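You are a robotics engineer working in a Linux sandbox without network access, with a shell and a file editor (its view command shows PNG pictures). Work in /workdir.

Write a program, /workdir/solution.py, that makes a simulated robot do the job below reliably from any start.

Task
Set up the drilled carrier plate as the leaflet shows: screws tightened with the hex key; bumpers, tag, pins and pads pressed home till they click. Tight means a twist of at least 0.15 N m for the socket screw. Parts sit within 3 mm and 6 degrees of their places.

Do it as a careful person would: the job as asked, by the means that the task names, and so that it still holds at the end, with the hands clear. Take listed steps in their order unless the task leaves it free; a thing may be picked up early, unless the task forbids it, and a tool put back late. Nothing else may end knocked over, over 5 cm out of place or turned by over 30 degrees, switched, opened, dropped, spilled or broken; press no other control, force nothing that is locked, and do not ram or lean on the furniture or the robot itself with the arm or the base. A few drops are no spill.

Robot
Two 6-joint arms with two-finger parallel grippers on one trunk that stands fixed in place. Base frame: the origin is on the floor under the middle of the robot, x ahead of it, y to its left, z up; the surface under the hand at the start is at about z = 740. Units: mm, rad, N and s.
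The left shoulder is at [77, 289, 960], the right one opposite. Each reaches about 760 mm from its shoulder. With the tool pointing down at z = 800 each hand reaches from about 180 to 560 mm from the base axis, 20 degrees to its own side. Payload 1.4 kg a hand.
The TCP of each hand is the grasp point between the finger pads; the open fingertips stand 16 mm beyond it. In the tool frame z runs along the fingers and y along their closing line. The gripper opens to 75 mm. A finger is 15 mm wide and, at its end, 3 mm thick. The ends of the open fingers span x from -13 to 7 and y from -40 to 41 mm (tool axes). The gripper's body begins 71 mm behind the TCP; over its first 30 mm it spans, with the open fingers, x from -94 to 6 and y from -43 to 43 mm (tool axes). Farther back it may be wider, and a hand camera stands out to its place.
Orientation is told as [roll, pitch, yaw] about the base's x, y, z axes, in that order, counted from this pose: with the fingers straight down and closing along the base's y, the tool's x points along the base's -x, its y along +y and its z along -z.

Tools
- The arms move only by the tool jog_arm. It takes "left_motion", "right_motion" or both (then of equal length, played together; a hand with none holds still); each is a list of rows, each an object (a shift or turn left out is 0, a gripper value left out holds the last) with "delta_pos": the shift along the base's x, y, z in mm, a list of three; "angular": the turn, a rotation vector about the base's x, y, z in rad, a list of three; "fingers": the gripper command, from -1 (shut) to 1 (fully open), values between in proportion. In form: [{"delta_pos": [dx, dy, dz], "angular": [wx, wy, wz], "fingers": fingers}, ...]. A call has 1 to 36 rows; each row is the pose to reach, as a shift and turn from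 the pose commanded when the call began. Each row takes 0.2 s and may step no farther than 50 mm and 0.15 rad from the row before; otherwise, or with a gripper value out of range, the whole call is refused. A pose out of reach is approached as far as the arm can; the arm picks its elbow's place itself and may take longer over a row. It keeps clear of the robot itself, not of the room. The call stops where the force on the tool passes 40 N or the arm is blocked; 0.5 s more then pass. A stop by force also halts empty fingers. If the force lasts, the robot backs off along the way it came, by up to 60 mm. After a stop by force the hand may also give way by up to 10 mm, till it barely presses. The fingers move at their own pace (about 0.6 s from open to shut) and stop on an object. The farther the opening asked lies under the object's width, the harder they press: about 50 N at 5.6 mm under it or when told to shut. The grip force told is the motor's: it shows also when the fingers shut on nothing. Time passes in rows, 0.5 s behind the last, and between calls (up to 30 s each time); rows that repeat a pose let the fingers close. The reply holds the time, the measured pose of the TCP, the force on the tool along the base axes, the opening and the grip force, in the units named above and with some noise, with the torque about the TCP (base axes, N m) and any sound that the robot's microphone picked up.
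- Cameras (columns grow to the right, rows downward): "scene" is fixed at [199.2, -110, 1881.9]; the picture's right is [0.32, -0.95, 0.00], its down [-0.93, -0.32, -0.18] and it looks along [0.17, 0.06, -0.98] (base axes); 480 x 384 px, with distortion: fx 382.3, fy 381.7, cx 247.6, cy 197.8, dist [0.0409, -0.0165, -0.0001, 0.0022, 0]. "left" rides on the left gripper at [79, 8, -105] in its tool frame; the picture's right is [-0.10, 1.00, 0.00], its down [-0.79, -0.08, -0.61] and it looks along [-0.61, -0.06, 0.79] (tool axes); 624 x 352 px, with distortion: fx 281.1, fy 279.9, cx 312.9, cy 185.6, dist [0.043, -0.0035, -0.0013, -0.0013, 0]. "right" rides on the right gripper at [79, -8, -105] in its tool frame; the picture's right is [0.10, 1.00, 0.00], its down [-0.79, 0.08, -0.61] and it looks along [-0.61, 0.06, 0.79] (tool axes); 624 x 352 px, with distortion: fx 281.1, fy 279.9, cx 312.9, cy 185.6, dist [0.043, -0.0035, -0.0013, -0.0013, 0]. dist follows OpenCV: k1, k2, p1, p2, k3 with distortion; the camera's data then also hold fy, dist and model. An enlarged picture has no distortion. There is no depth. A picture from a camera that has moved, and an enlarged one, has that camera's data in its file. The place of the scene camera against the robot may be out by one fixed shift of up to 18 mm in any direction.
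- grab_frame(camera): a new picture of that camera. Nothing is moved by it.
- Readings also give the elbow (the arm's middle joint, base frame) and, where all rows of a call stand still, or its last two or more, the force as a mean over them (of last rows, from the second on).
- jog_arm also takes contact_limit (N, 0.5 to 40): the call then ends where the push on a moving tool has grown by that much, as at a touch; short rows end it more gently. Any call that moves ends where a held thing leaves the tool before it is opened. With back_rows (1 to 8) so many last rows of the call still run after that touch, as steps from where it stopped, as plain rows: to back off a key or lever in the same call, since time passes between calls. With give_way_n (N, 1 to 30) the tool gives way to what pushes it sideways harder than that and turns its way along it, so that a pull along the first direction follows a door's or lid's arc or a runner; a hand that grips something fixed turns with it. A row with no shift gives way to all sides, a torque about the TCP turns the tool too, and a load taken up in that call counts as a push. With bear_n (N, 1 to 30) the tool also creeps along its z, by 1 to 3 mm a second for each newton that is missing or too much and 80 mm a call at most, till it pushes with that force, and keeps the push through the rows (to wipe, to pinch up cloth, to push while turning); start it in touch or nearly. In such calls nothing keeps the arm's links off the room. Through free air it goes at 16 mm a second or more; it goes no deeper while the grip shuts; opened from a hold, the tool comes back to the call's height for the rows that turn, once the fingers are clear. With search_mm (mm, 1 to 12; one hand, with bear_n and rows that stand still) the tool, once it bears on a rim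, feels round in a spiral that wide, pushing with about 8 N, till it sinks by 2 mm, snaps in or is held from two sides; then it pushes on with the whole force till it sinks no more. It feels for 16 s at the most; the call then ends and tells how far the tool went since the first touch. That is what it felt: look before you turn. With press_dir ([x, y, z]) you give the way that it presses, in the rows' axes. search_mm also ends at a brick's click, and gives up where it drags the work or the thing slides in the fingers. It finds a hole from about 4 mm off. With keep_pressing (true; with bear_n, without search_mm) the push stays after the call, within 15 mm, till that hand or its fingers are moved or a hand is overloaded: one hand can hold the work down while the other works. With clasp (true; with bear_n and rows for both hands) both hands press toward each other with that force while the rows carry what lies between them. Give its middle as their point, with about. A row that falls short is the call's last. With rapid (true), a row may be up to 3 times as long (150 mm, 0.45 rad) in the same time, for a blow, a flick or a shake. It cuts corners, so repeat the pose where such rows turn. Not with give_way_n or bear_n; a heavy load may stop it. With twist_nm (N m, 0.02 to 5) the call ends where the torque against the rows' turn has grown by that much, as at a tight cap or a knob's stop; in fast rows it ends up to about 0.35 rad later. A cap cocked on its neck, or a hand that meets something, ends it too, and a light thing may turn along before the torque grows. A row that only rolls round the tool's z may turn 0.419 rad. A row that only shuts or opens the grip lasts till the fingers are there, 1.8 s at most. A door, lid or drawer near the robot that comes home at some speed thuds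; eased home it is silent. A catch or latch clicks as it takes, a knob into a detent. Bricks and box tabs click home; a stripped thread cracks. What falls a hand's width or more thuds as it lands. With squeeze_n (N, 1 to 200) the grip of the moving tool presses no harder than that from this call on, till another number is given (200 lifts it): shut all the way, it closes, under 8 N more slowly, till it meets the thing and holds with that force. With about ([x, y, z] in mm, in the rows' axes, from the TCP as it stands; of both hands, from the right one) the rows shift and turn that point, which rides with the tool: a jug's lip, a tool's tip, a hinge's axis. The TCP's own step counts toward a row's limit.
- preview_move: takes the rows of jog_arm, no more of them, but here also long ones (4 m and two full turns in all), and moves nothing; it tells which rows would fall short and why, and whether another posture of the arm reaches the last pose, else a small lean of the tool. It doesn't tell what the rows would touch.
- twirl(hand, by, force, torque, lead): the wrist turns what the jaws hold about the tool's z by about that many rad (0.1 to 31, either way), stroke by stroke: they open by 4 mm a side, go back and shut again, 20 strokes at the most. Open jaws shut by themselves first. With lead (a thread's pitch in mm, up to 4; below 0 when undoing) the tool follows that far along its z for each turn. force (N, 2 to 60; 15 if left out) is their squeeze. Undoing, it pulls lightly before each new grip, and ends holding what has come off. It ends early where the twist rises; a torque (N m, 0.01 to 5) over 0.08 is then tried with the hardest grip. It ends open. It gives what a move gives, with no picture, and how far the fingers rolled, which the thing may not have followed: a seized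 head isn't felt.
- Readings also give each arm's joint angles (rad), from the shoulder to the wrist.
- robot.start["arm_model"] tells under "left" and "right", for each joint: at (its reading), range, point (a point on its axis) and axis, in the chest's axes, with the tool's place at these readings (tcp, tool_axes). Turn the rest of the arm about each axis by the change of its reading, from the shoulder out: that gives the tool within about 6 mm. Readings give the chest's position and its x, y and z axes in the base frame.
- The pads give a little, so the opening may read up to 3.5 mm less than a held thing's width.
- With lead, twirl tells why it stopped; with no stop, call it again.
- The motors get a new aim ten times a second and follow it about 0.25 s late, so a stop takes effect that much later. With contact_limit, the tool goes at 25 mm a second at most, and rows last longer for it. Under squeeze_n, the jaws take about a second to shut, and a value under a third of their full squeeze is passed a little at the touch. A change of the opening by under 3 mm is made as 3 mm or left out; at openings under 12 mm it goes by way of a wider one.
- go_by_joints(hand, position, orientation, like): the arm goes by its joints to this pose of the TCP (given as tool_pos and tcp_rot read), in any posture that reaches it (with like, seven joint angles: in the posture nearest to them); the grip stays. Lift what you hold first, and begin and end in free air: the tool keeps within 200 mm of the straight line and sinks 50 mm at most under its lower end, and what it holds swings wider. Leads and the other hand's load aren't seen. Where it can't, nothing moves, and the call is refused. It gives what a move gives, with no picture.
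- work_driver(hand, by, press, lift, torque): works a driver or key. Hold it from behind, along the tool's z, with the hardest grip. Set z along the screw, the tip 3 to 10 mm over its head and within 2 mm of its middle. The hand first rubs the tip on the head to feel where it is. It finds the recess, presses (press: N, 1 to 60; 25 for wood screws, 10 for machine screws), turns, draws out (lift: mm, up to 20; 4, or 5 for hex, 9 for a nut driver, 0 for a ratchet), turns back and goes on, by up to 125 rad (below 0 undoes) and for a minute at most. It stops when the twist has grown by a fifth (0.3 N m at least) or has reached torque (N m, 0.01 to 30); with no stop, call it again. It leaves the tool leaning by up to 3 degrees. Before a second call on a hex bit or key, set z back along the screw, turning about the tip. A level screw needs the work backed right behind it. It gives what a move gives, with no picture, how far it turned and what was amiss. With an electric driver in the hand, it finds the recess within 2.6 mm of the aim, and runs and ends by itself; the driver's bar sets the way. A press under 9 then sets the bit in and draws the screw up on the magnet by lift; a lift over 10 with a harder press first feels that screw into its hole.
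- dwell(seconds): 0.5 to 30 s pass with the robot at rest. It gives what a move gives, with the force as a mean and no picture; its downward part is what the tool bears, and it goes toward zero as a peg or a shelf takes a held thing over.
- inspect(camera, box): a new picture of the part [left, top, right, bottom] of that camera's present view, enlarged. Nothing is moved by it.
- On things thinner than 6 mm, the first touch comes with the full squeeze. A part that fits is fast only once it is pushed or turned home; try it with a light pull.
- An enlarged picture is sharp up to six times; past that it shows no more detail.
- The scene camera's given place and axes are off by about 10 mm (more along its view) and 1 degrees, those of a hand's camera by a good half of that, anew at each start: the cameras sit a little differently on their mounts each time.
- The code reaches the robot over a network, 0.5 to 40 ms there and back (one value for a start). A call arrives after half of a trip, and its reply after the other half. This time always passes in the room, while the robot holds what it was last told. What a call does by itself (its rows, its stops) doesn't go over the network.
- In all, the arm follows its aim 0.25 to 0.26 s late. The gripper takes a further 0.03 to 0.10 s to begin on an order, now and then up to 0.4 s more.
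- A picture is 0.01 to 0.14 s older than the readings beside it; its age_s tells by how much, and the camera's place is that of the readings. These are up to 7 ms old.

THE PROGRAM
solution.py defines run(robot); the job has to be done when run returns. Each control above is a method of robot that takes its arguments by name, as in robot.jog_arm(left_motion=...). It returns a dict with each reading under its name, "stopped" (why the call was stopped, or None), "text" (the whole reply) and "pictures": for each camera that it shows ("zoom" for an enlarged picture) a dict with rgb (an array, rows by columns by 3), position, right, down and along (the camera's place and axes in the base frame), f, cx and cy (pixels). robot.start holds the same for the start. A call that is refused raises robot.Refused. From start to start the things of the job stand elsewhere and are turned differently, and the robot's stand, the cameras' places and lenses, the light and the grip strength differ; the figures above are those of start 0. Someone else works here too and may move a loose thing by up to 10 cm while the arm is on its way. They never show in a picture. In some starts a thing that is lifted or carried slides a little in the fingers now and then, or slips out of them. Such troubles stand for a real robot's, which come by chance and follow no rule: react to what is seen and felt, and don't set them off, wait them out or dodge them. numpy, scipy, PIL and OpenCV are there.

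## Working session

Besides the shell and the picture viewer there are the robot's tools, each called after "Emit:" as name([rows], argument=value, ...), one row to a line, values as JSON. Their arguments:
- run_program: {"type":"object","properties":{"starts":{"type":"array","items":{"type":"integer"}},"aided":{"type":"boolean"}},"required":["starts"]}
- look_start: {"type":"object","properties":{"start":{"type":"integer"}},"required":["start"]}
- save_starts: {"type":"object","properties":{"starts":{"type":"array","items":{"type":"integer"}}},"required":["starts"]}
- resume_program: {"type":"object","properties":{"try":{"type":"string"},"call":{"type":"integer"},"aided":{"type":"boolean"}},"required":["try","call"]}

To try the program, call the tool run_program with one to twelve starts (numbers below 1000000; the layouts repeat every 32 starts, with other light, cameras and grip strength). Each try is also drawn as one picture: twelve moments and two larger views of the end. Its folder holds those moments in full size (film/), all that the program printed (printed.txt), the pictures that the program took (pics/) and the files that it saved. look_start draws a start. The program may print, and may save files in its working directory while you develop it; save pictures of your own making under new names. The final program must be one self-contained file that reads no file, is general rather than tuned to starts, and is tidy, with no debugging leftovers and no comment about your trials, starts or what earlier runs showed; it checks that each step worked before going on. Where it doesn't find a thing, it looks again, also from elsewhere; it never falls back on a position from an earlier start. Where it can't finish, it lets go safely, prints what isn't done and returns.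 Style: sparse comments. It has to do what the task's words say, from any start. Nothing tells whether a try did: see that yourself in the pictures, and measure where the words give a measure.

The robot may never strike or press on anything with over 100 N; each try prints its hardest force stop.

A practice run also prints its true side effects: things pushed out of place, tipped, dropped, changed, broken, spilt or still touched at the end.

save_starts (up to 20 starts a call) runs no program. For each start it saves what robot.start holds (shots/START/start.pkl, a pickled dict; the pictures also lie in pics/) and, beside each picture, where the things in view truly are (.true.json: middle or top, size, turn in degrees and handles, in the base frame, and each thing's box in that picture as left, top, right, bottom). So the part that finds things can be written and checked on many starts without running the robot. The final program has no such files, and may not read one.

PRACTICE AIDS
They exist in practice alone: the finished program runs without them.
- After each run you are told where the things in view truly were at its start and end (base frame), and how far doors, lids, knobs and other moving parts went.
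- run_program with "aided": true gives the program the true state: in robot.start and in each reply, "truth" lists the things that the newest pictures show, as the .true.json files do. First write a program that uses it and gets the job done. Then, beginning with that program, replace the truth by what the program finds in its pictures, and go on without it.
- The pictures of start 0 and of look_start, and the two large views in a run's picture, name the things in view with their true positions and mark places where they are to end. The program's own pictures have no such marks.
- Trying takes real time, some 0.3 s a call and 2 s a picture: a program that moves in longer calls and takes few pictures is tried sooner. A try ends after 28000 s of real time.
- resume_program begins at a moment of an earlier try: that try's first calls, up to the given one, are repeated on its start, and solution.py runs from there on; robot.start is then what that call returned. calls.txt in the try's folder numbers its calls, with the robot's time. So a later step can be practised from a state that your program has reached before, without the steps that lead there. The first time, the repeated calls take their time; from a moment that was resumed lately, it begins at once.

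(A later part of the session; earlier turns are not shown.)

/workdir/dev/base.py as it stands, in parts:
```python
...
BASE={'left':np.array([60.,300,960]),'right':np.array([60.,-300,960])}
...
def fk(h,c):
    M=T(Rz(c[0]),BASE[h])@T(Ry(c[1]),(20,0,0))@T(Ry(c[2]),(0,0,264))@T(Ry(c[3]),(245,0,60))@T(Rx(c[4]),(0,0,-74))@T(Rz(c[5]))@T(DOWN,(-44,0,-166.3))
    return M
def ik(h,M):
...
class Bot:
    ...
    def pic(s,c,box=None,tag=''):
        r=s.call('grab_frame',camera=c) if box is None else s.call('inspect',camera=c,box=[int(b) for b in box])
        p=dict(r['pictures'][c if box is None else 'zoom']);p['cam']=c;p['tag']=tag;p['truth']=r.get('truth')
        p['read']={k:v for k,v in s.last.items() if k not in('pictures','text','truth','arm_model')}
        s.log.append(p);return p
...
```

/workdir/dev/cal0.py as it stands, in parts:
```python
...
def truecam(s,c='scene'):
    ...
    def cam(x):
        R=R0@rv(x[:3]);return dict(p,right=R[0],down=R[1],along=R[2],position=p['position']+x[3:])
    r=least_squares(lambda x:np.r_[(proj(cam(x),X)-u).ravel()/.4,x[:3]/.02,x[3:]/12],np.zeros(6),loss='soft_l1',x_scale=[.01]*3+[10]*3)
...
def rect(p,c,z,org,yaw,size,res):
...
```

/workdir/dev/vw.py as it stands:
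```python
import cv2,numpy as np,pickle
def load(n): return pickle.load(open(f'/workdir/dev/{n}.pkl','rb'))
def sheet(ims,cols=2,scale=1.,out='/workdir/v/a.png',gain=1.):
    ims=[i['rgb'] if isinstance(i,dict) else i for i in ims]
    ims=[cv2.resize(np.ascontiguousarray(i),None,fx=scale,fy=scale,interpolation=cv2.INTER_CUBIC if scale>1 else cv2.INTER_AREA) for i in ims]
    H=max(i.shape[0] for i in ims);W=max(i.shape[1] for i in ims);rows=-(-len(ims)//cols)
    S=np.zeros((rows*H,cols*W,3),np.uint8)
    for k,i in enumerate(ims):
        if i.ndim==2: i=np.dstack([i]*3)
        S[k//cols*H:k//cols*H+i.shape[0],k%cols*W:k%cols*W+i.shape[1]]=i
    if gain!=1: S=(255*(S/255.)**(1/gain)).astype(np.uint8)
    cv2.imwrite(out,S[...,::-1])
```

```bash
mkdir -p /workdir/src; cd /workdir/src; cat > a_geom.py <<'E'
"""Sets up the drilled carrier plate: guides, screws, bumpers, tag, pins, posts and pads. Units: mm, rad, N."""
import cv2
import numpy as np
from scipy.optimize import least_squares
from scipy.spatial import ConvexHull
from scipy.spatial.transform import Rotation

cv2.setNumThreads(1)
norm = np.linalg.norm
EX, EY, EZ = np.eye(3)
DOWN = np.diag([-1.0, 1.0, -1.0])


# ---------------------------------------------------------------- geometry

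def unit(v):
    v = np.asarray(v, float)
    return v / np.maximum(norm(v, axis=-1, keepdims=True), 1e-9)


def rot(v):
    return cv2.Rodrigues(np.asarray(v, float))[0]


def rotvec(R):
    return Rotation.from_matrix(R[:3, :3]).as_rotvec()


def rx(a):
    c, s = np.cos(a), np.sin(a)
    return np.array([[1, 0, 0], [0, c, -s], [0, s, c]])


def ry(a):
    c, s = np.cos(a), np.sin(a)
    return np.array([[c, 0, s], [0, 1, 0], [-s, 0, c]])


def rz(a):
    c, s = np.cos(a), np.sin(a)
    return np.array([[c, -s, 0], [s, c, 0], [0, 0, 1]])


def frame(R=np.eye(3), p=(0, 0, 0)):
    M = np.eye(4)
    M[:3, :3] = R
    M[:3, 3] = p
    return M


def shift(*p):
    return frame(p=p if len(p) == 3 else p[0])


def inv(M):
    return frame(M[:3, :3].T, -M[:3, :3].T @ M[:3, 3])


def apply(M, P):
    return np.asarray(P, float) @ M[:3, :3].T + M[:3, 3]


def twist(x):
    return frame(rot(x[3:]), x[:3])


def untwist(M):
    return np.r_[M[:3, 3], rotvec(M)]


def angle(a, b):
    return float(np.arccos(np.clip(unit(a) @ unit(b), -1, 1)))


def wrap(a):
    return (a + np.pi) % (2 * np.pi) - np.pi


def swing(a, b):
    """The smallest rotation that takes direction a to direction b."""
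    axis = np.cross(unit(a), unit(b))
    if norm(axis) < 1e-9:
        axis = np.cross(a, EX if abs(unit(a)[0]) < 0.9 else EY)
    return rot(unit(axis) * angle(a, b))


def heading(v):
    return float(np.arctan2(v[1], v[0]))


def circle(x, y, r, n):
    a = np.arange(n) * 2 * np.pi / n
    return np.c_[x + r * np.cos(a), y + r * np.sin(a)]

E
cat > b_shapes.py <<'E'

# ---------------------------------------------------------------- shapes

def planes(points):
    eq = ConvexHull(points).equations
    return eq[np.unique(eq.round(3), axis=0, return_index=True)[1]]


def prism(outline, z0, z1):
    return np.array([(x, y, z) for x, y in outline for z in (z0, z1)], float)


def box(x0, x1, y0, y1, z0, z1):
    return prism([(x0, y0), (x1, y0), (x1, y1), (x0, y1)], z0, z1)


class Shape:
    """A rigid thing: convex solids for hiding and collisions, sampled edges for fitting to pictures."""

    def __init__(self):
        self.hulls, self.solids, self.walls = [], [], []
        self.rows = np.zeros((0, 14))

    def add_solid(self, points):
        self.hulls.append(np.asarray(points, float))
        self.solids.append(planes(points))
        corners = np.vstack(self.hulls)
        self.middle = (corners.min(0) + corners.max(0)) / 2
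        self.radius = norm(corners - self.middle, axis=1).max()
        return self

    def add_edge(self, P, along, face1, face2, weight=1.0, dark=0):
        one = np.ones((len(P), 1))
        self.rows = np.vstack([self.rows, np.hstack([P, one * along, one * face1, one * face2, one * weight, one * dark])])

    def add_line(self, a, b, face1, face2, gap=2.0, weight=1.0, dark=0):
        a, b = np.array(a, float), np.array(b, float)
        n = max(1, round(norm(b - a) / gap))
        self.add_edge(a + ((np.arange(n) + 0.5) / n)[:, None] * (b - a), unit(b - a), face1, face2, weight, dark)

    def add_mark(self, outline, z, gap=1.5, weight=1.0, dark=0):
        """A closed outline on an upward face; with dark, its left side is the darker one."""
        for a, b in zip(outline, np.roll(outline, -1, 0)):
            self.add_line((*a, z), (*b, z), EZ, EZ, gap, weight, dark)

    def add_ring(self, x, y, z, r, face1=(0, 1), face2=(0, 1), weight=1.0, dark=0):
        out = np.c_[circle(0, 0, 1, max(14, int(3.5 * r))), np.zeros(max(14, int(3.5 * r)))]
        self.add_edge(r * out + (x, y, z), np.cross(EZ, out), face1[0] * out + face1[1] * EZ,
                      face2[0] * out + face2[1] * EZ, weight, dark)

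    def add_block(self, points, gap=2.0):
        self.add_solid(points)
        points, faces = self.hulls[-1], self.solids[-1]
        on = abs(points @ faces[:, :3].T + faces[:, 3]) < 0.05
        for i in range(len(faces)):
            for j in range(i):
                ends = points[on[:, i] & on[:, j]]
                if len(ends) == 2:
                    self.add_line(*ends, faces[i, :3], faces[j, :3], gap)
        return self

    def add_lathe(self, profile, x=0.0, y=0.0):
        """A turned solid; the profile runs as (radius, z) from bottom to top."""
        pts = np.array([(0, profile[0][1]), *profile, (0, profile[-1][1])], float)
        faces = unit(np.diff(pts, axis=0)[:, ::-1] * (1, -1))
        for i in range(1, len(pts) - 1):
            (r0, z0), (r1, z1) = pts[i], pts[i + 1]
            inner = faces[i - 1, 0] * faces[i, 1] < faces[i - 1, 1] * faces[i, 0]
            self.add_ring(x, y, z0, r0, faces[i - 1], faces[i], 0.4 if inner else 1.0)
            if z1 - z0 > 2.5:
                self.walls.append((x, y, r0, z0, r1, z1))
                self.add_solid(np.vstack([np.c_[circle(x, y, r, 12), np.full(12, z)] for r, z in pts[i:i + 2]]))
        return self

    def edges(self, eye):
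        """Edge samples that face the eye: point, direction, outward direction if on the outline, weight, dark side."""
        P, along, f1, f2 = (self.rows[:, i:i + 3] for i in (0, 3, 6, 9))
        ray = unit(eye - P)
        a, b = (f1 * ray).sum(1) > 0.04, (f2 * ray).sum(1) > 0.04
        crease = a & b & (abs(f1 - f2).sum(1) > 0.01)
        out = [np.c_[P, along, (f1 + f2) * (a ^ b)[:, None], self.rows[:, 12] * np.where(crease, 0.45, 1), self.rows[:, 13]][a | b]]
        for x, y, r0, z0, r1, z1 in self.walls:
            e = eye - (x, y, z0)
            c = (r0 + e[2] * (r1 - r0) / (z1 - z0)) / max(norm(e[:2]), 1e-6)
            if abs(c) < 0.98:
                n = max(2, round((z1 - z0) / 1.7))
                t = ((np.arange(n) + 0.5) / n)[:, None]
                for side in (-1, 1):
                    u = rz(heading(e) + side * np.arccos(c))[:, 0]
                    d = (r1 - r0) * u + (z1 - z0) * EZ
                    out.append(np.c_[(x, y, z0) + r0 * u + t * d, np.tile(np.r_[unit(d), u, 1, 0], (n, 1))])
        return np.vstack(out)

    def hides(self, eye, P, grow):
        """Which points are hidden from the eye by this shape, grown by so much."""
        d = P - eye
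        t = np.clip((self.middle - eye) @ d.T / (d * d).sum(1), 0, 1)
        near = np.flatnonzero(norm(eye + t[:, None] * d - self.middle, axis=1) < self.radius + 2 * abs(grow))
        hidden = np.zeros(len(P), bool)
        if len(near):
            for eq in self.solids:
                slope = d[near] @ eq[:, :3].T
                cross = (grow - eq[:, :3] @ eye - eq[:, 3]) / np.where(abs(slope) < 1e-9, 1e-9, slope)
                enter = np.where(slope < -1e-9, cross, 0).max(1)
                leave = np.where(slope >= -1e-9, cross, 1).min(1)
                hidden[near] |= np.maximum(enter, 0) < np.minimum(leave, 1)
        return hidden

    def distance(self, P):
        return np.min([(P @ eq[:, :3].T + eq[:, 3]).max(-1) for eq in self.solids], axis=0)


LETTERS = (
    "74,79.5 74,82 62,86.3 62,84.3 65,83.3 65,78.2 62,77.1 62,75.1;72.3,80.8 66.5,78.8 66.5,82.7;"
    "74,5.6 62,5.6 62,-.8 62.8,-3.7 65.2,-5 67.2,-4.2 68.2,-2.3 69.3,-3.7 71.2,-4.2 73.2,-3.2 74,-.6;"
    "67.6,-.8 67,-2.3 65.6,-2.9 64.3,-2.5 63.5,-1.2 63.5,3.5 67.6,3.5;"
    "72.6,-.5 72.1,-1.7 70.9,-2.2 69.6,-1.8 69,-.6 69,3.5 72.6,3.5;"
    "73.5,-76.9 72,-75.1 69.9,-74.3 66.7,-74.2 64.5,-74.9 63,-76.3 61.9,-80.1 62.5,-83 65,-85.3 65.6,-83.6 63.5,-81.3 "
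    "64,-77.8 66.3,-76.3 69.8,-76.3 71.4,-77 72.6,-79 72.5,-81.6 70.8,-83.4 71.4,-85.2 73.5,-83.1 74.2,-80;"
    "-61.5,85.6 -73.6,85.6 -73.6,80.5 -72.3,77.1 -70.8,75.9 -68.3,75 -65.5,75.1 -62.7,77 -61.5,81;"
    "-62.9,83.6 -62.9,80.7 -64.2,78 -67.4,77 -70.7,78 -72.1,81 -72.1,83.6;"
    "-60.9,-30.8 -73.9,-30.8 -73.9,-41.1 -72.3,-41.1 -72.3,-32.9 -68,-32.9 -68,-40.2 -66.5,-40.2 -66.5,-32.9 "
    "-62.4,-32.9 -62.4,-40.8 -60.9,-40.8;"
    "-60.8,-75.2 -74,-75.2 -74,-77.5 -69,-77.5 -69,-84.8 -67.3,-84.8 -67.3,-77.5 -62.4,-77.5 -62.4,-85 -60.8,-85")

# The plate's frame: the middle of its top, x away from the red stripe, y to the left.
HOLES = {'A': (48, 80, 6.8), 'B': (48, 0, 6.8), 'C': (48, -80, 6.8), 'D': (-48, 80, 6.8), 'E': (-48, -36, 6.8),
         'F': (-48, -80, 6.8), 'thin': (4, 40, 5.8), 'thick': (4, -40, 7.8), 'tag': (-52, 26, 4.8),
         'left': (0, 129, 4.9), 'right': (0, -129, 4.9)}
STUDS = [(x, y) for x in (70, -70) for y in (134, -134)]
STRIPE = np.array([(-78, -100), (-78, 100), (-86, 100), (-86, -100)], float)
PLATE_HEIGHT = 24.0


def make_plate():
    plate = Shape().add_solid(box(-88, 88, -152, 152, -PLATE_HEIGHT, 0))
    rim = box(-87.5, 87.5, -151.5, 151.5, 0, 0)[::2]
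    for a, b in zip(rim, np.roll(rim, -1, 0)):
        plate.add_line(a, b, EZ, EZ, 5, 0.4)
    plate.add_mark(STRIPE, 0, 3, dark=1)
    for outline in LETTERS.split(';'):
        plate.add_mark(np.array([p.split(',') for p in outline.split()], float), 0, 2.2, dark=1)
    for x, y, r in HOLES.values():
        plate.add_ring(x, y, 0, r, weight=0.6)
    return plate


PLATE = make_plate()

E
cat > c_vision.py <<'E'

# ---------------------------------------------------------------- pictures and model fitting

class View:
    """One picture with its lens; camera axes are right, down, along."""

    def __init__(self, pic):
        self.rgb = np.ascontiguousarray(pic['rgb'])
        self.size = np.array(self.rgb.shape[1::-1])
        self.f = np.array([pic['f'], pic.get('fy', pic['f'])])
        self.c = np.array([pic['cx'], pic['cy']]) + (0 if 'dist' in pic else ZOOM_OFFSET) + FULL_OFFSET * ('dist' in pic)
        self.dist = np.array(pic.get('dist', np.zeros(5)), float)
        self.told = frame(Rotation.from_matrix(np.c_[pic['right'], pic['down'], pic['along']]).as_matrix(), pic['position'])
        self.blurs = {}

    def blurred(self, step):
        if step not in self.blurs:
            self.blurs[step] = cv2.GaussianBlur(self.rgb.astype(np.float32), (0, 0), 0.6 * step)
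        return self.blurs[step]

    def bend(self, x):
        k1, k2, p1, p2, k3 = self.dist
        u, v = x[..., 0], x[..., 1]
        r2 = np.minimum(u * u + v * v, 4)
        k = 1 + r2 * (k1 + r2 * (k2 + r2 * k3))
        return np.stack([u * k + 2 * p1 * u * v + p2 * (r2 + 2 * u * u), v * k + p1 * (r2 + 2 * v * v) + 2 * p2 * u * v], -1)

    def project(self, P):
        return self.bend(P[..., :2] / np.maximum(P[..., 2:], 1)) * self.f + self.c

    def rays(self, uv):
        x = goal = (np.asarray(uv, float) - self.c) / self.f
        for _ in range(5):
            x = x + goal - self.bend(x)
        return np.concatenate([x, np.ones_like(x[..., :1])], -1)

    def inside(self, uv, margin=0):
        return ((uv >= margin) & (uv <= self.size - 1 - margin)).all(-1)

    def sample(self, uv, step=1):
        flat = uv.reshape(len(uv), -1, 2).astype(np.float32)
        got = cv2.remap(self.blurred(step), flat, None, cv2.INTER_LINEAR, borderMode=cv2.BORDER_REPLICATE)
        return got.reshape(*uv.shape[:-1], 3)


ZOOM_OFFSET = 0.0
FULL_OFFSET = 0.0


def visible_edges(shape, M, view, C, blockers):
    """Edge samples of the shape at M that the camera at C can see; blockers are (shape, pose, margin)."""
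    rows = shape.edges(apply(inv(M), C[:3, 3]))
    P = apply(inv(C) @ M, rows[:, :3])
    rows = rows[(P[:, 2] > 20) & view.inside(view.project(P), 4)]
    for other, N, grow in [(shape, M, -0.35), *blockers]:
        if len(rows):
            rows = rows[~other.hides(apply(inv(N), C[:3, 3]), apply(inv(N) @ M, rows[:, :3]), grow)]
    return rows


def find_edges(rows, M, view, C, pivot, spread):
    """For each sample: the strongest picture edges across it, and how its image moves with a twist about the pivot."""
    W = inv(C) @ M
    P = apply(W, rows[:, :3])
    uv = view.project(P)
    along = view.project(P + 0.05 * rows[:, 3:6] @ W[:3, :3].T) - uv
    across = unit(along)[:, ::-1] * (1, -1)
    slope = np.stack([((view.project(P + 0.05 * e) - uv) * across).sum(1) / 0.05 for e in (inv(C) @ pivot)[:3, :3].T], 1)
    J = np.c_[slope, np.cross(apply(inv(pivot) @ M, rows[:, :3]), slope)]
    scale = view.f[0] / P[:, 2]
    reach = np.clip(2.5 * np.percentile(np.sqrt(((J @ spread) * J).sum(1)), 80), 3, 90)
    step = 1 if reach < 17 else 2 if reach < 40 else 4
    s = np.arange(-int(reach / step) - 3, int(reach / step) + 4) * step
    side = np.array([-1, 0, 1]) * np.clip(0.45 * np.median(scale), step, 3 * step)
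    grid = uv[:, None, None] + s[:, None, None] * across[:, None, None] + side[:, None] * unit(along)[:, None, None]
    line = view.sample(grid, step).mean(2)
    change = line[:, 2:] - line[:, :-2]
    g = norm(change, axis=2) / np.sqrt(3)
    g = np.where(rows[:, 10:11] * change.sum(2) > 0, 0, g)
    a, b, c = g[:, :-2], g[:, 1:-1], g[:, 2:]
    where = s[2:-2] + step * np.clip(0.5 * (a - c) / np.minimum(a - 2 * b + c, -1e-6), -0.5, 0.5)
    strength = np.where((b > a) & (b >= c), b * b / (b * b + 30), 0)
    best = np.argsort(-strength, axis=1)[:, :5]
    blur = np.hypot(0.45 * step, 0.17 * scale)
    return J, np.take_along_axis(where, best, 1), np.take_along_axis(strength, best, 1), rows[:, 9], blur


class Fit:
    def __init__(self, pose, cov, score, count):
        self.pose, self.cov, self.score, self.count = pose, cov, score, count


def fit(shape, M, shots, sigma, pivot=None, blockers=(), search=True):
    """Fit the pose M to the shots, a list of (view, camera pose); sigma is its doubt as a twist in the pivot frame."""
    pivot = M if pivot is None else pivot
    prior = np.diag(np.square(sigma)) if np.ndim(sigma) == 1 else sigma
    firm = np.linalg.inv(prior)
    rng = np.random.default_rng(0)
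    x, spread = np.zeros(6), prior
    for stage in range(0 if search else 1, 3):
        now = pivot @ twist(x) @ inv(pivot) @ M
        found = [find_edges(rows, now, view, C, pivot @ shift(x[:3]), spread) for view, C in shots
                 for rows in [visible_edges(shape, now, view, C, blockers)] if len(rows) > 3]
        if not found:
            return Fit(M, prior, 0.0, 0)
        J, where, strength, weight, blur = (np.concatenate(a) for a in zip(*found))
        dx = np.zeros(6)
        if stage == 0:
            k = rng.permutation(len(J))[:260]
            for _ in range(6):
                tries = dx + rng.standard_normal((200, 6)) @ np.linalg.cholesky(spread).T
                tries[0] = dx
                width = np.hypot(blur[k], 0.3 * np.sqrt(((J[k] @ spread) * J[k]).sum(1)))
                miss = ((tries @ J[k].T)[:, :, None] - where[k]).astype(np.float32) / width[:, None].astype(np.float32)
                gain = (np.maximum(1 - miss * miss / 5, 0) ** 2 * strength[k].astype(np.float32)).max(2) @ weight[k]
                cost = 0.5 * ((tries @ firm) * tries).sum(1) - 60 * gain / max(weight[k].sum(), 40)
                elite = tries[np.argsort(cost)[:16]]
                dx = elite[:6].mean(0)
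                spread = 0.8 * np.cov(elite.T) + 0.1 * spread
        for widen in (2.5, 1.8, 1.3, 1, 1) if stage < 2 else (1.3, 1, 1):
            miss = where - (J @ dx)[:, None]
            like = strength * np.exp(-0.5 * (miss / (1.6 * widen * blur[:, None])) ** 2)
            pick = like.argmax(1)[:, None]
            miss, like = np.take_along_axis(miss, pick, 1)[:, 0], np.take_along_axis(like, pick, 1)[:, 0]
            w = 0.3 * weight * like / blur ** 2
            cov = np.linalg.inv((J.T * w) @ J + firm)
            dx = dx + cov @ ((J.T * w) @ miss - firm @ (x + dx))
        x = np.r_[x[:3] + dx[:3], rotvec(rot(dx[3:]) @ rot(x[3:]))]
        spread = 4 * cov
    return Fit(pivot @ twist(x) @ inv(pivot) @ M, cov, float(like @ weight / weight.sum()), len(J))

E
cd ../dev; cat > lib.py <<'E'
import glob,os,pickle,time,json,sys
for _f in sorted(glob.glob('/workdir/src/*.py')): exec(compile(open(_f).read(),_f,'exec'))
from vw import sheet,load
np.set_printoptions(precision=2,suppress=True,linewidth=200)
def draw(view,C,items,scale=2,blockers=(),im=None,crop=None):
    if im is None: im=cv2.resize((255*(view.rgb/255.)**.7).astype('u1'),None,fx=scale,fy=scale,interpolation=cv2.INTER_CUBIC)
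    for it in items:
        sh,M=it[:2];col=it[2] if len(it)>2 else (255,0,255)
        rows=visible_edges(sh,M,view,C,blockers)
        for u in (view.project(apply(inv(C)@M,rows[:,:3]))+.5)*scale-.5: cv2.circle(im,(int(u[0]*16),int(u[1]*16)),12,col,-1,cv2.LINE_AA,4)
    return im
def readtool(r,h): return frame(Rotation.from_euler('xyz',r[h+'_tcp_rot']).as_matrix()@DOWN,r[h+'_tool_pos'])
E
cat > t1.py <<'E'
from lib import *
import cal0
L=load('ex1');c,_=cal0.truecam(0);Cs=frame(np.c_[c['right'],c['down'],c['along']],c['position'])
P0=shift(445+(630-595.5)/6,55-(957.5-930)/6,764)
v=View(L[6]);f=fit(PLATE,P0,[(v,Cs)],[3,3,.01,.001,.001,.02]);print(f.pose,f.score,f.count);P=f.pose
ims=[];out=[]
for p in L[11:39]:
    v=View(p);h=p['cam'];tool=readtool(p['read'],h);t=time.time()
    best=None
    f=fit(PLATE,P,[(v,v.told)],[7,7,7,.04,.04,.04],tool)
    f=fit(PLATE,f.pose,[(v,v.told)],[2,2,2,.01,.01,.01],tool)
    C=P@inv(f.pose)@v.told
    E=untwist(inv(tool)@C@inv(v.told)@tool)
    print(h,round(f.score,2),f.count,E[:3],np.degrees(E[3:]),np.sqrt(np.diag(f.cov))[:3],round(time.time()-t,2))
    ims.append(draw(v,C,[(PLATE,P)],1));out.append((h,tool,C,f.score,v.told))
sheet(ims[:6]+ims[14:17],3)
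pickle.dump(out,open('t1.pkl','wb'))
E
python3 t1.py
```

```text
[[  1.    -0.     0.   451.01]
 [  0.     1.     0.    50.37]
 [ -0.    -0.     1.   764.  ]
 [  0.     0.     0.     1.  ]] 0.8199406857524674 745
left 0.74 352 [10.72  0.25  2.7 ] [ 2.46 -2.46 -2.6 ] [0.3  0.29 0.23] 0.09
left 0.74 551 [ 3.26 -0.25  1.22] [-1.46 -3.1  -1.97] [0.35 0.37 0.22] 0.08
left 0.8 595 [11.59  4.95  0.79] [ 3.37  0.04 -1.66] [0.46 0.51 0.26] 0.09
left 0.69 728 [4.45 0.96 3.15] [-0.76 -3.15 -2.44] [0.29 0.26 0.31] 0.08
left 0.75 599 [14.03 -0.59  2.  ] [ 3.2  -0.53 -3.65] [0.15 0.17 0.18] 0.07
left 0.8 507 [2.07 2.24 4.14] [-1.45 -2.21 -2.28] [0.25 0.28 0.23] 0.07
left 0.7 685 [11.96  5.02  0.23] [ 3.03  1.31 -2.32] [0.17 0.24 0.22] 0.08
left 0.73 490 [ 8.59 -0.67  4.38] [ 1.25 -3.19 -2.54] [0.23 0.22 0.15] 0.09
left 0.76 348 [5.1  1.26 1.29] [ 1.97 -3.48 -2.37] [0.59 0.46 0.23] 0.07
left 0.71 698 [5.36 1.33 5.38] [-0.59 -3.29 -1.82] [0.28 0.22 0.23] 0.08
left 0.76 732 [8.03 2.63 6.14] [ 2.2  -3.02 -1.62] [0.17 0.21 0.19] 0.08
left 0.79 738 [11.52  0.06  5.26] [ 3.31 -1.51 -2.54] [0.21 0.23 0.22] 0.1
left 0.77 496 [ 6.73 -3.49  4.  ] [ 0.62 -3.02 -2.8 ] [0.39 0.45 0.18] 0.07
left 0.72 720 [ 5.46 -1.93  6.76] [ 0.17 -3.65 -2.48] [0.3  0.25 0.27] 0.08
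right 0.65 736 [-10.33   1.73   9.92] [ 1.86 -0.03  2.73] [0.34 0.33 0.39] 0.1
right 0.67 740 [-12.04   3.49  10.65] [ 1.82 -1.23  2.52] [0.2  0.22 0.25] 0.11
right 0.7 740 [-9.39  2.66 12.16] [ 1.63 -1.12  2.32] [0.2  0.3  0.24] 0.1
right 0.66 684 [-9.1   2.69 10.44] [ 1.95 -0.03  2.4 ] [0.3  0.24 0.3 ] 0.08
right 0.59 705 [-8.09  2.51 10.53] [1.47 0.92 2.5 ] [0.2  0.33 0.29] 0.1
right 0.67 746 [-8.43  0.29 11.44] [ 1.77 -0.82  2.44] [0.17 0.22 0.3 ] 0.1
right 0.69 736 [-8.41  0.83 10.68] [ 1.99 -0.71  2.39] [0.26 0.27 0.31] 0.1
right 0.27 434 [ 0.79  4.66 -0.95] [ 0.18 -1.61  1.52] [0.42 0.51 0.33] 0.09
right 0.7 752 [-11.22   0.71  12.4 ] [ 1.38 -1.38  2.48] [0.12 0.21 0.18] 0.1
right 0.47 499 [-18.29  -1.45   0.82] [-3.07  0.63  2.51] [0.78 0.77 0.37] 0.09
right 0.5 752 [-12.52  -3.65   7.54] [-0.73 -1.18  2.36] [0.38 0.39 0.41] 0.09
right 0.73 475 [-8.38  1.92 10.24] [ 2.06 -0.11  2.49] [0.32 0.34 0.27] 0.07
right 0.66 571 [-7.33  1.22 11.48] [ 1.64 -0.52  2.15] [0.13 0.18 0.17] 0.08
right 0.68 707 [-12.52   2.44  11.76] [ 1.27 -1.93  2.42] [0.19 0.2  0.16] 0.08
```

View /workdir/v/a.png

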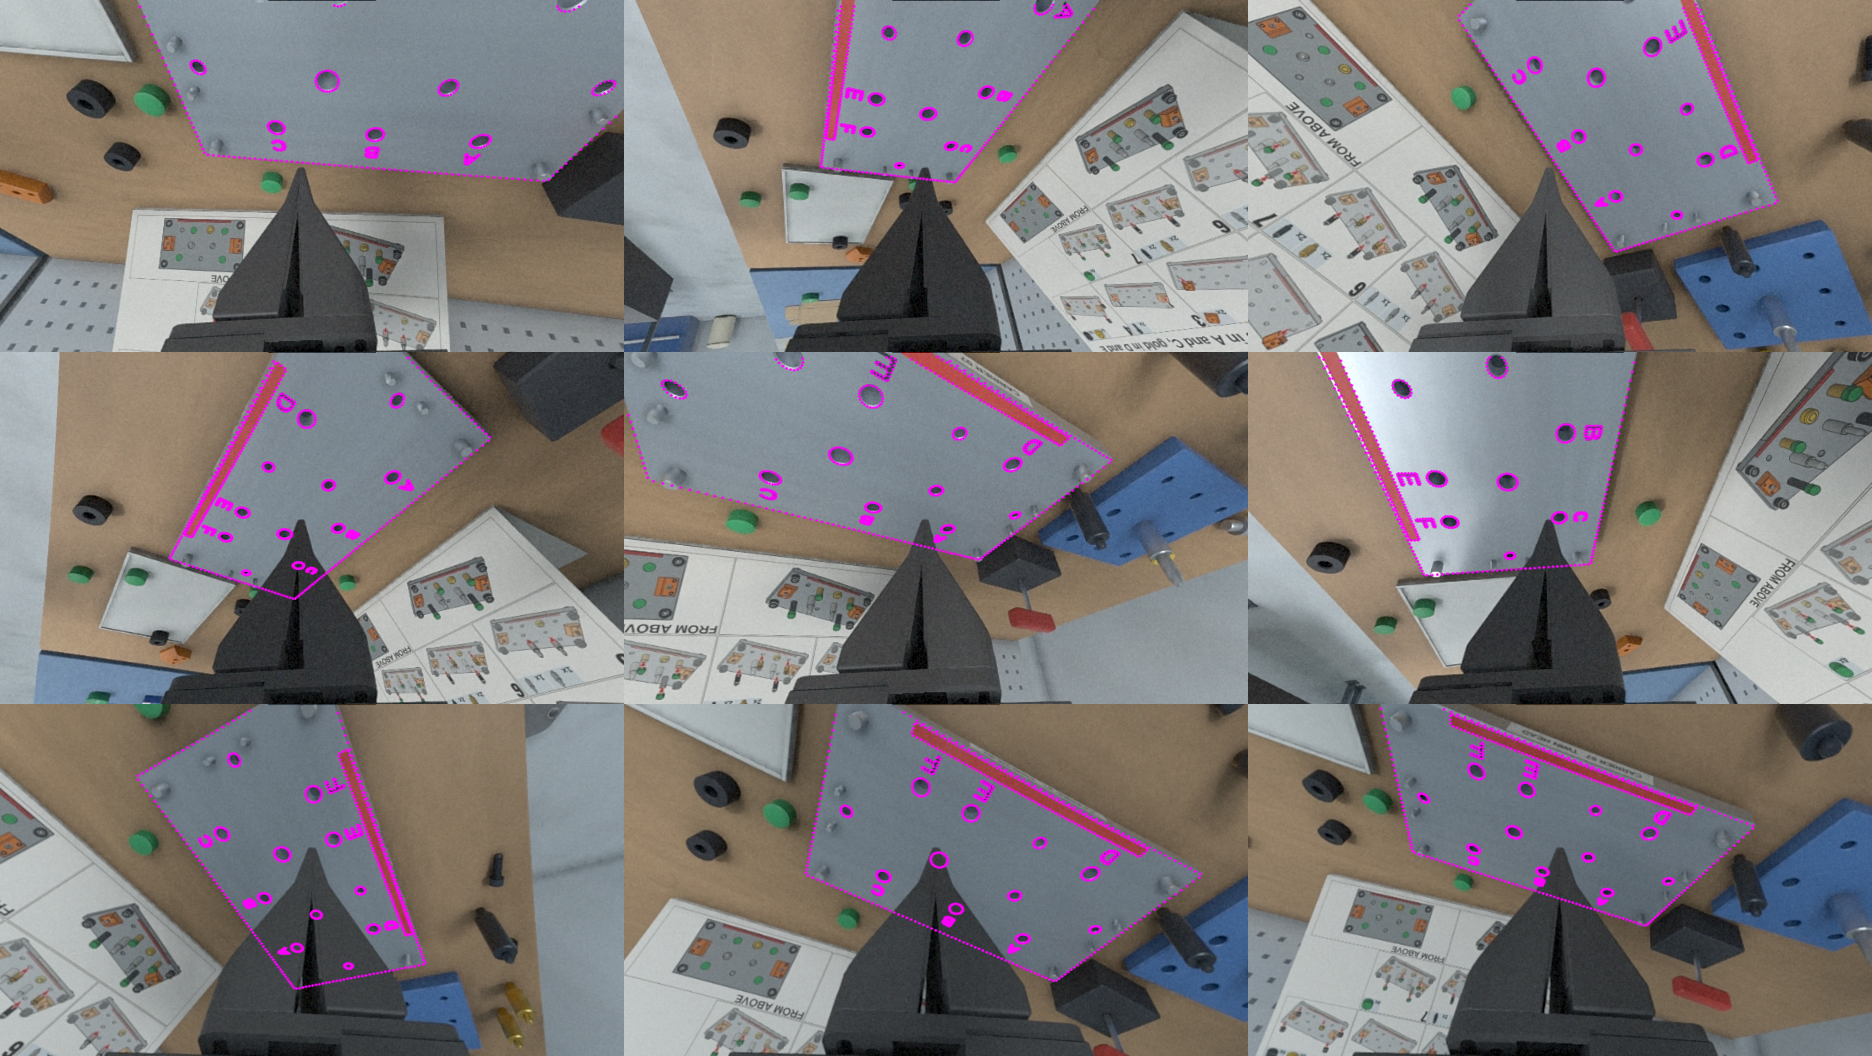

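```bash
cd /workdir/dev; cat > t2.py <<'E'
from lib import *
import base
out=pickle.load(open('t1.pkl','rb'))
def grav(h,c):
    # lever arms (m) of lumped masses about each joint
    Ms=[frame(rz(c[0]),base.BASE[h])]
    for R,p in ((ry(c[1]),(20,0,0)),(ry(c[2]),(0,0,264)),(ry(c[3]),(245,0,60)),(rx(c[4]),(0,0,-74)),(rz(c[5]),(0,0,0))): Ms.append(Ms[-1]@frame(R,p))
    ax=[2,1,1,1,0,2];mass=[(1,1.47,(0,0,132)),(2,.98,(122,0,54)),(3,.47,(0,0,-55)),(4,.4,(0,0,-5)),(5,.6,(0,0,-80))]
    return np.array([sum(np.cross(apply(Ms[k],p)-Ms[j][:3,3],[0,0,-9.81e-3*m])@Ms[j][:3,ax[j]] for k,m,p in mass if k>=j) for j in range(6)])
for h in ('left','right'):
  D=[(base.ik(h,t)[0],t,C,told) for hh,t,C,s,told in out if hh==h and s>.58]
  X0=inv(D[0][1])@D[0][3]
  for mode in ('off','off+flex','off+flex+base'):
    def res(x):
        r=[]
        for c,t,C,told in D:
            M=twist(np.r_[x[18:21],0,0,0])@base.fk(h,c+x[:6]+x[12:18]*grav(h,c))@X0@twist(x[6:12])
            e=untwist(inv(t)@inv(inv(t)@M@inv(X0)@np.eye(4)) @inv(t)@C@inv(X0)) if 0 else untwist(X0@inv(M)@C@inv(X0))
            r+=list(e[:3]/.5)+list(e[3:]/.003)
        return np.r_[r,x[:6]/.04,x[6:9]/5,x[9:12]/.01,x[12:18]/(.005 if 'flex' in mode else 1e-7),x[18:]/(4 if 'base' in mode else 1e-4)]
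    r=least_squares(res,np.zeros(21),x_scale='jac');e=r.fun[:-21].reshape(-1,6)*[.5,.5,.5,.172,.172,.172]
    print(h,mode,'rms',e.std(0),'off',np.degrees(r.x[:6]),'cam',r.x[6:9],np.degrees(r.x[9:12]),'flex',r.x[12:18]*1000,r.x[18:])
  print(e[:6]);print(grav(h,D[0][0]))
E
python3 t2.py
```

```text
left off rms [2.05 2.06 1.51 0.33 0.34 0.17] off [-0.51 -2.51  4.92 -5.23 -0.35  2.56] cam [ 5.89 -7.89 -4.92] [-0.38  0.02 -0.41] flex [-0.  0. -0. -0.  0. -0.] [-0.  0. -0.]
left off+flex rms [1.65 1.8  1.32 0.24 0.38 0.16] off [-0.52 -5.6   4.87 -5.04 -0.33  2.57] cam [ 5.79 -9.14 -2.52] [-0.32  0.02 -0.41] flex [ 0.    4.32  0.61  2.56 18.16  0.  ] [-0.  0. -0.]
left off+flex+base rms [1.1  0.6  1.   0.22 0.23 0.13] off [ 0.37 -0.46 -0.42 -3.53 -0.45  1.76] cam [ 5.61 -6.1  -4.19] [-0.1   0.03 -0.33] flex [-0.    0.47  3.03  1.98  4.88 -0.  ] [-14.24   0.01  -2.46]
[[ 0.71  0.82 -0.02  0.04 -0.15 -0.04]
 [-0.71 -0.46 -0.24 -0.28 -0.02  0.08]
 [ 0.93  0.34 -0.85 -0.15  0.1   0.17]
 [-0.37  0.92 -0.87  0.04  0.26 -0.2 ]
 [ 0.43 -0.16  0.56 -0.05  0.17 -0.24]
 [-0.19  0.63  1.07  0.53  0.37  0.04]]
[ 0.   11.68  5.2   0.3  -0.03 -0.  ]
right off rms [0.61 0.53 0.82 0.09 0.24 0.13] off [ 0.36 -0.11  1.45 -1.17 -1.6  -2.71] cam [ 1.61  4.27 11.09] [-0.31 -0.33 -0.11] flex [-0. -0.  0.  0.  0. -0.] [ 0.  0. -0.]
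right off+flex rms [0.58 0.53 0.75 0.09 0.21 0.13] off [ 0.36  0.06  0.   -0.92 -1.61 -2.72] cam [ 1.63  3.52 11.91] [-0.36 -0.32 -0.1 ] flex [ 0.   -0.24  4.09  4.68  2.81  0.  ] [-0. -0. -0.]
right off+flex+base rms [0.49 0.54 0.73 0.09 0.21 0.13] off [ 0.57  0.02 -0.32 -0.55 -1.61 -2.91] cam [ 1.79  4.37 11.17] [-0.33 -0.34 -0.11] flex [ 0.   -0.23  3.95  5.2   1.92 -0.  ] [ 1.17 -1.5  -2.89]
[[-0.55 -0.38 -0.49  0.01 -0.17  0.29]
 [ 0.01  0.92  0.06 -0.09 -0.24  0.06]
 [ 1.19  0.5   0.93  0.03  0.29 -0.14]
 [-0.15  0.23 -0.23  0.05  0.07 -0.05]
 [ 0.17 -0.09 -0.25 -0.11  0.34  0.04]
 [-0.24 -0.94  0.29 -0.01 -0.07  0.06]]
[ 0.   11.12  4.86 -0.03  0.05 -0.  ]
```

```bash
cd /workdir
cd dev; cat > t3.py <<'E'
from lib import *
import cal0
res={}
for s in range(32):
    c,r=cal0.truecam(s);v=View(c);C=v.told
    im=cal0.rect(c,c,764,(470,80),0,(800,600),.5).astype('f4')+5
    red=((im[...,0]/im[...,1]>1.5)&(im[...,2]/im[...,1]>.8)).astype('f4')
    grey=((im[...,2]/im[...,0]>1.02)&(im[...,2]/im[...,0]<1.7)&(im[...,1]>60)).astype('f4')
    best=None
    for yaw in np.arange(-.4,.41,.02):
        K=np.zeros((150,200),'f4');G=K.copy()
        def px(P): P=P@rz(yaw)[:2,:2].T;return np.round(np.c_[100-P[:,1]/2,75-P[:,0]/2]).astype('i4')
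        cv2.fillPoly(K,[px(STRIPE)],1);cv2.fillPoly(G,[px(box(-75,88,-152,152,0,0)[::2,:2])],1)
        S=cv2.filter2D(red,-1,K/K.sum())+.6*cv2.filter2D(grey,-1,G/G.sum())
        i=np.unravel_index(S.argmax(),S.shape)
        if best is None or S[i]>best[0]: best=(S[i],470+300-2*i[0],80+400-2*i[1],yaw)
    f=fit(PLATE,frame(rz(best[3]),(best[1],best[2],764)),[(v,C)],[6,20,2,.002,.002,.03]);P=f.pose
    res[s]=P
    rr=lambda p:[round(norm((apply(P,(*p,0))-(60,300*g,0))[:2])) for g in (1,-1)]
    print(s,round(f.score,2),P[:3,3].round(),round(np.degrees(heading(P[:,0]))),'scrL',rr((0,129)),'scrR',rr((0,-129)),'A',rr((48,80)),'C',rr((48,-80)),'studs',rr((70,134)),rr((70,-134)))
pickle.dump(res,open('plates.pkl','wb'))
E
python3 t3.py
```

```text
0 0.51 [452.  52. 764.] 0 scrL [410, 620] scrR [544, 450] A [471, 616] C [549, 517] studs [476, 670] [599, 510]
1 0.7 [504. -50. 762.] 0 scrL [495, 584] scrR [653, 460] A [561, 592] C [653, 520] studs [557, 642] [705, 527]
2 0.43 [503.  51. 765.] 0 scrL [460, 654] scrR [582, 495] A [520, 654] C [591, 560] studs [527, 706] [640, 556]
3 0.44 [503.   1. 763.] 0 scrL [475, 617] scrR [616, 475] A [538, 621] C [620, 539] studs [539, 673] [672, 540]
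4 0.65 [452.   5. 764.] 0 scrL [426, 585] scrR [578, 430] A [490, 585] C [578, 494] studs [490, 637] [631, 493]
5 0.68 [552. 100. 765.] 0 scrL [497, 722] scrR [592, 562] A [553, 723] C [609, 628] studs [566, 775] [654, 622]
6 0.62 [401. 103. 763.] 0 scrL [348, 632] scrR [472, 438] A [407, 620] C [478, 506] studs [416, 677] [528, 492]
7 0.54 [502. 152. 762.] 0 scrL [443, 730] scrR [521, 547] A [495, 723] C [540, 615] studs [512, 778] [584, 602]
8 0.66 [553. 104. 763.] 0 scrL [497, 725] scrR [591, 565] A [553, 725] C [608, 631] studs [566, 778] [653, 625]
9 0.63 [401.  53. 763.] 0 scrL [361, 590] scrR [508, 408] A [424, 582] C [508, 475] studs [427, 637] [561, 466]
10 0.61 [403. 100. 763.] 0 scrL [350, 631] scrR [475, 437] A [409, 619] C [481, 505] studs [418, 675] [531, 491]
11 0.7 [553.  52. 763.] 0 scrL [508, 689] scrR [621, 541] A [567, 692] C [633, 606] studs [575, 744] [681, 604]
12 0.51 [451.   4. 765.] 0 scrL [425, 583] scrR [577, 428] A [489, 583] C [578, 492] studs [488, 635] [630, 491]
13 0.65 [500.  53. 764.] 0 scrL [456, 653] scrR [579, 494] A [516, 652] C [588, 559] studs [523, 705] [637, 555]
14 0.67 [503.  51. 762.] 0 scrL [458, 653] scrR [582, 495] A [519, 653] C [591, 560] studs [525, 706] [640, 557]
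15 0.61 [503. 101. 763.] 0 scrL [448, 691] scrR [551, 520] A [505, 687] C [564, 586] studs [517, 741] [611, 578]
16 0.68 [501. 102. 764.] 0 scrL [446, 690] scrR [549, 519] A [503, 687] C [562, 586] studs [515, 741] [609, 577]
17 0.64 [501.  52. 764.] 0 scrL [457, 652] scrR [580, 494] A [517, 652] C [589, 559] studs [524, 705] [638, 555]
18 0.52 [403. 149. 762.] 0 scrL [343, 672] scrR [443, 470] A [397, 658] C [455, 538] studs [413, 715] [502, 520]
19 0.69 [453. 101. 763.] 0 scrL [400, 660] scrR [512, 478] A [457, 653] C [522, 546] studs [468, 708] [571, 535]
20 0.69 [452. 102. 763.] 0 scrL [398, 660] scrR [510, 477] A [456, 652] C [520, 545] studs [467, 707] [569, 534]
21 0.51 [504.  51. 763.] 0 scrL [461, 654] scrR [583, 495] A [521, 654] C [592, 561] studs [527, 706] [641, 557]
22 0.67 [502.  52. 763.] 0 scrL [458, 654] scrR [580, 495] A [518, 653] C [589, 560] studs [524, 706] [638, 556]
23 0.47 [504.   7. 763.] 1 scrL [472, 621] scrR [613, 479] A [535, 625] C [617, 543] studs [536, 676] [669, 544]
24 0.05 [ 175. -149.  764.] -10 scrL [350, 310] scrR [583, 95] A [417, 283] C [556, 161] studs [389, 341] [614, 160]
25 0.68 [453.  52. 762.] 0 scrL [411, 621] scrR [545, 451] A [472, 617] C [550, 518] studs [477, 671] [600, 511]
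26 0.64 [501.  54. 763.] 0 scrL [457, 654] scrR [579, 495] A [517, 654] C [588, 561] studs [524, 707] [637, 556]
27 0.5 [403. 150. 763.] 0 scrL [344, 674] scrR [442, 470] A [397, 659] C [453, 538] studs [414, 716] [501, 520]
28 0.64 [453.   7. 764.] 0 scrL [425, 586] scrR [577, 432] A [489, 586] C [578, 496] studs [489, 639] [630, 495]
29 0.19 [385.  55. 764.] -12 scrL [372, 596] scrR [476, 376] A [427, 575] C [487, 444] studs [441, 632] [535, 421]
30 0.37 [452.  49. 764.] 0 scrL [410, 618] scrR [546, 450] A [472, 615] C [551, 516] studs [476, 668] [602, 510]
31 0.45 [452.  52. 763.] 0 scrL [410, 621] scrR [543, 451] A [471, 617] C [548, 517] studs [476, 671] [599, 510]
```

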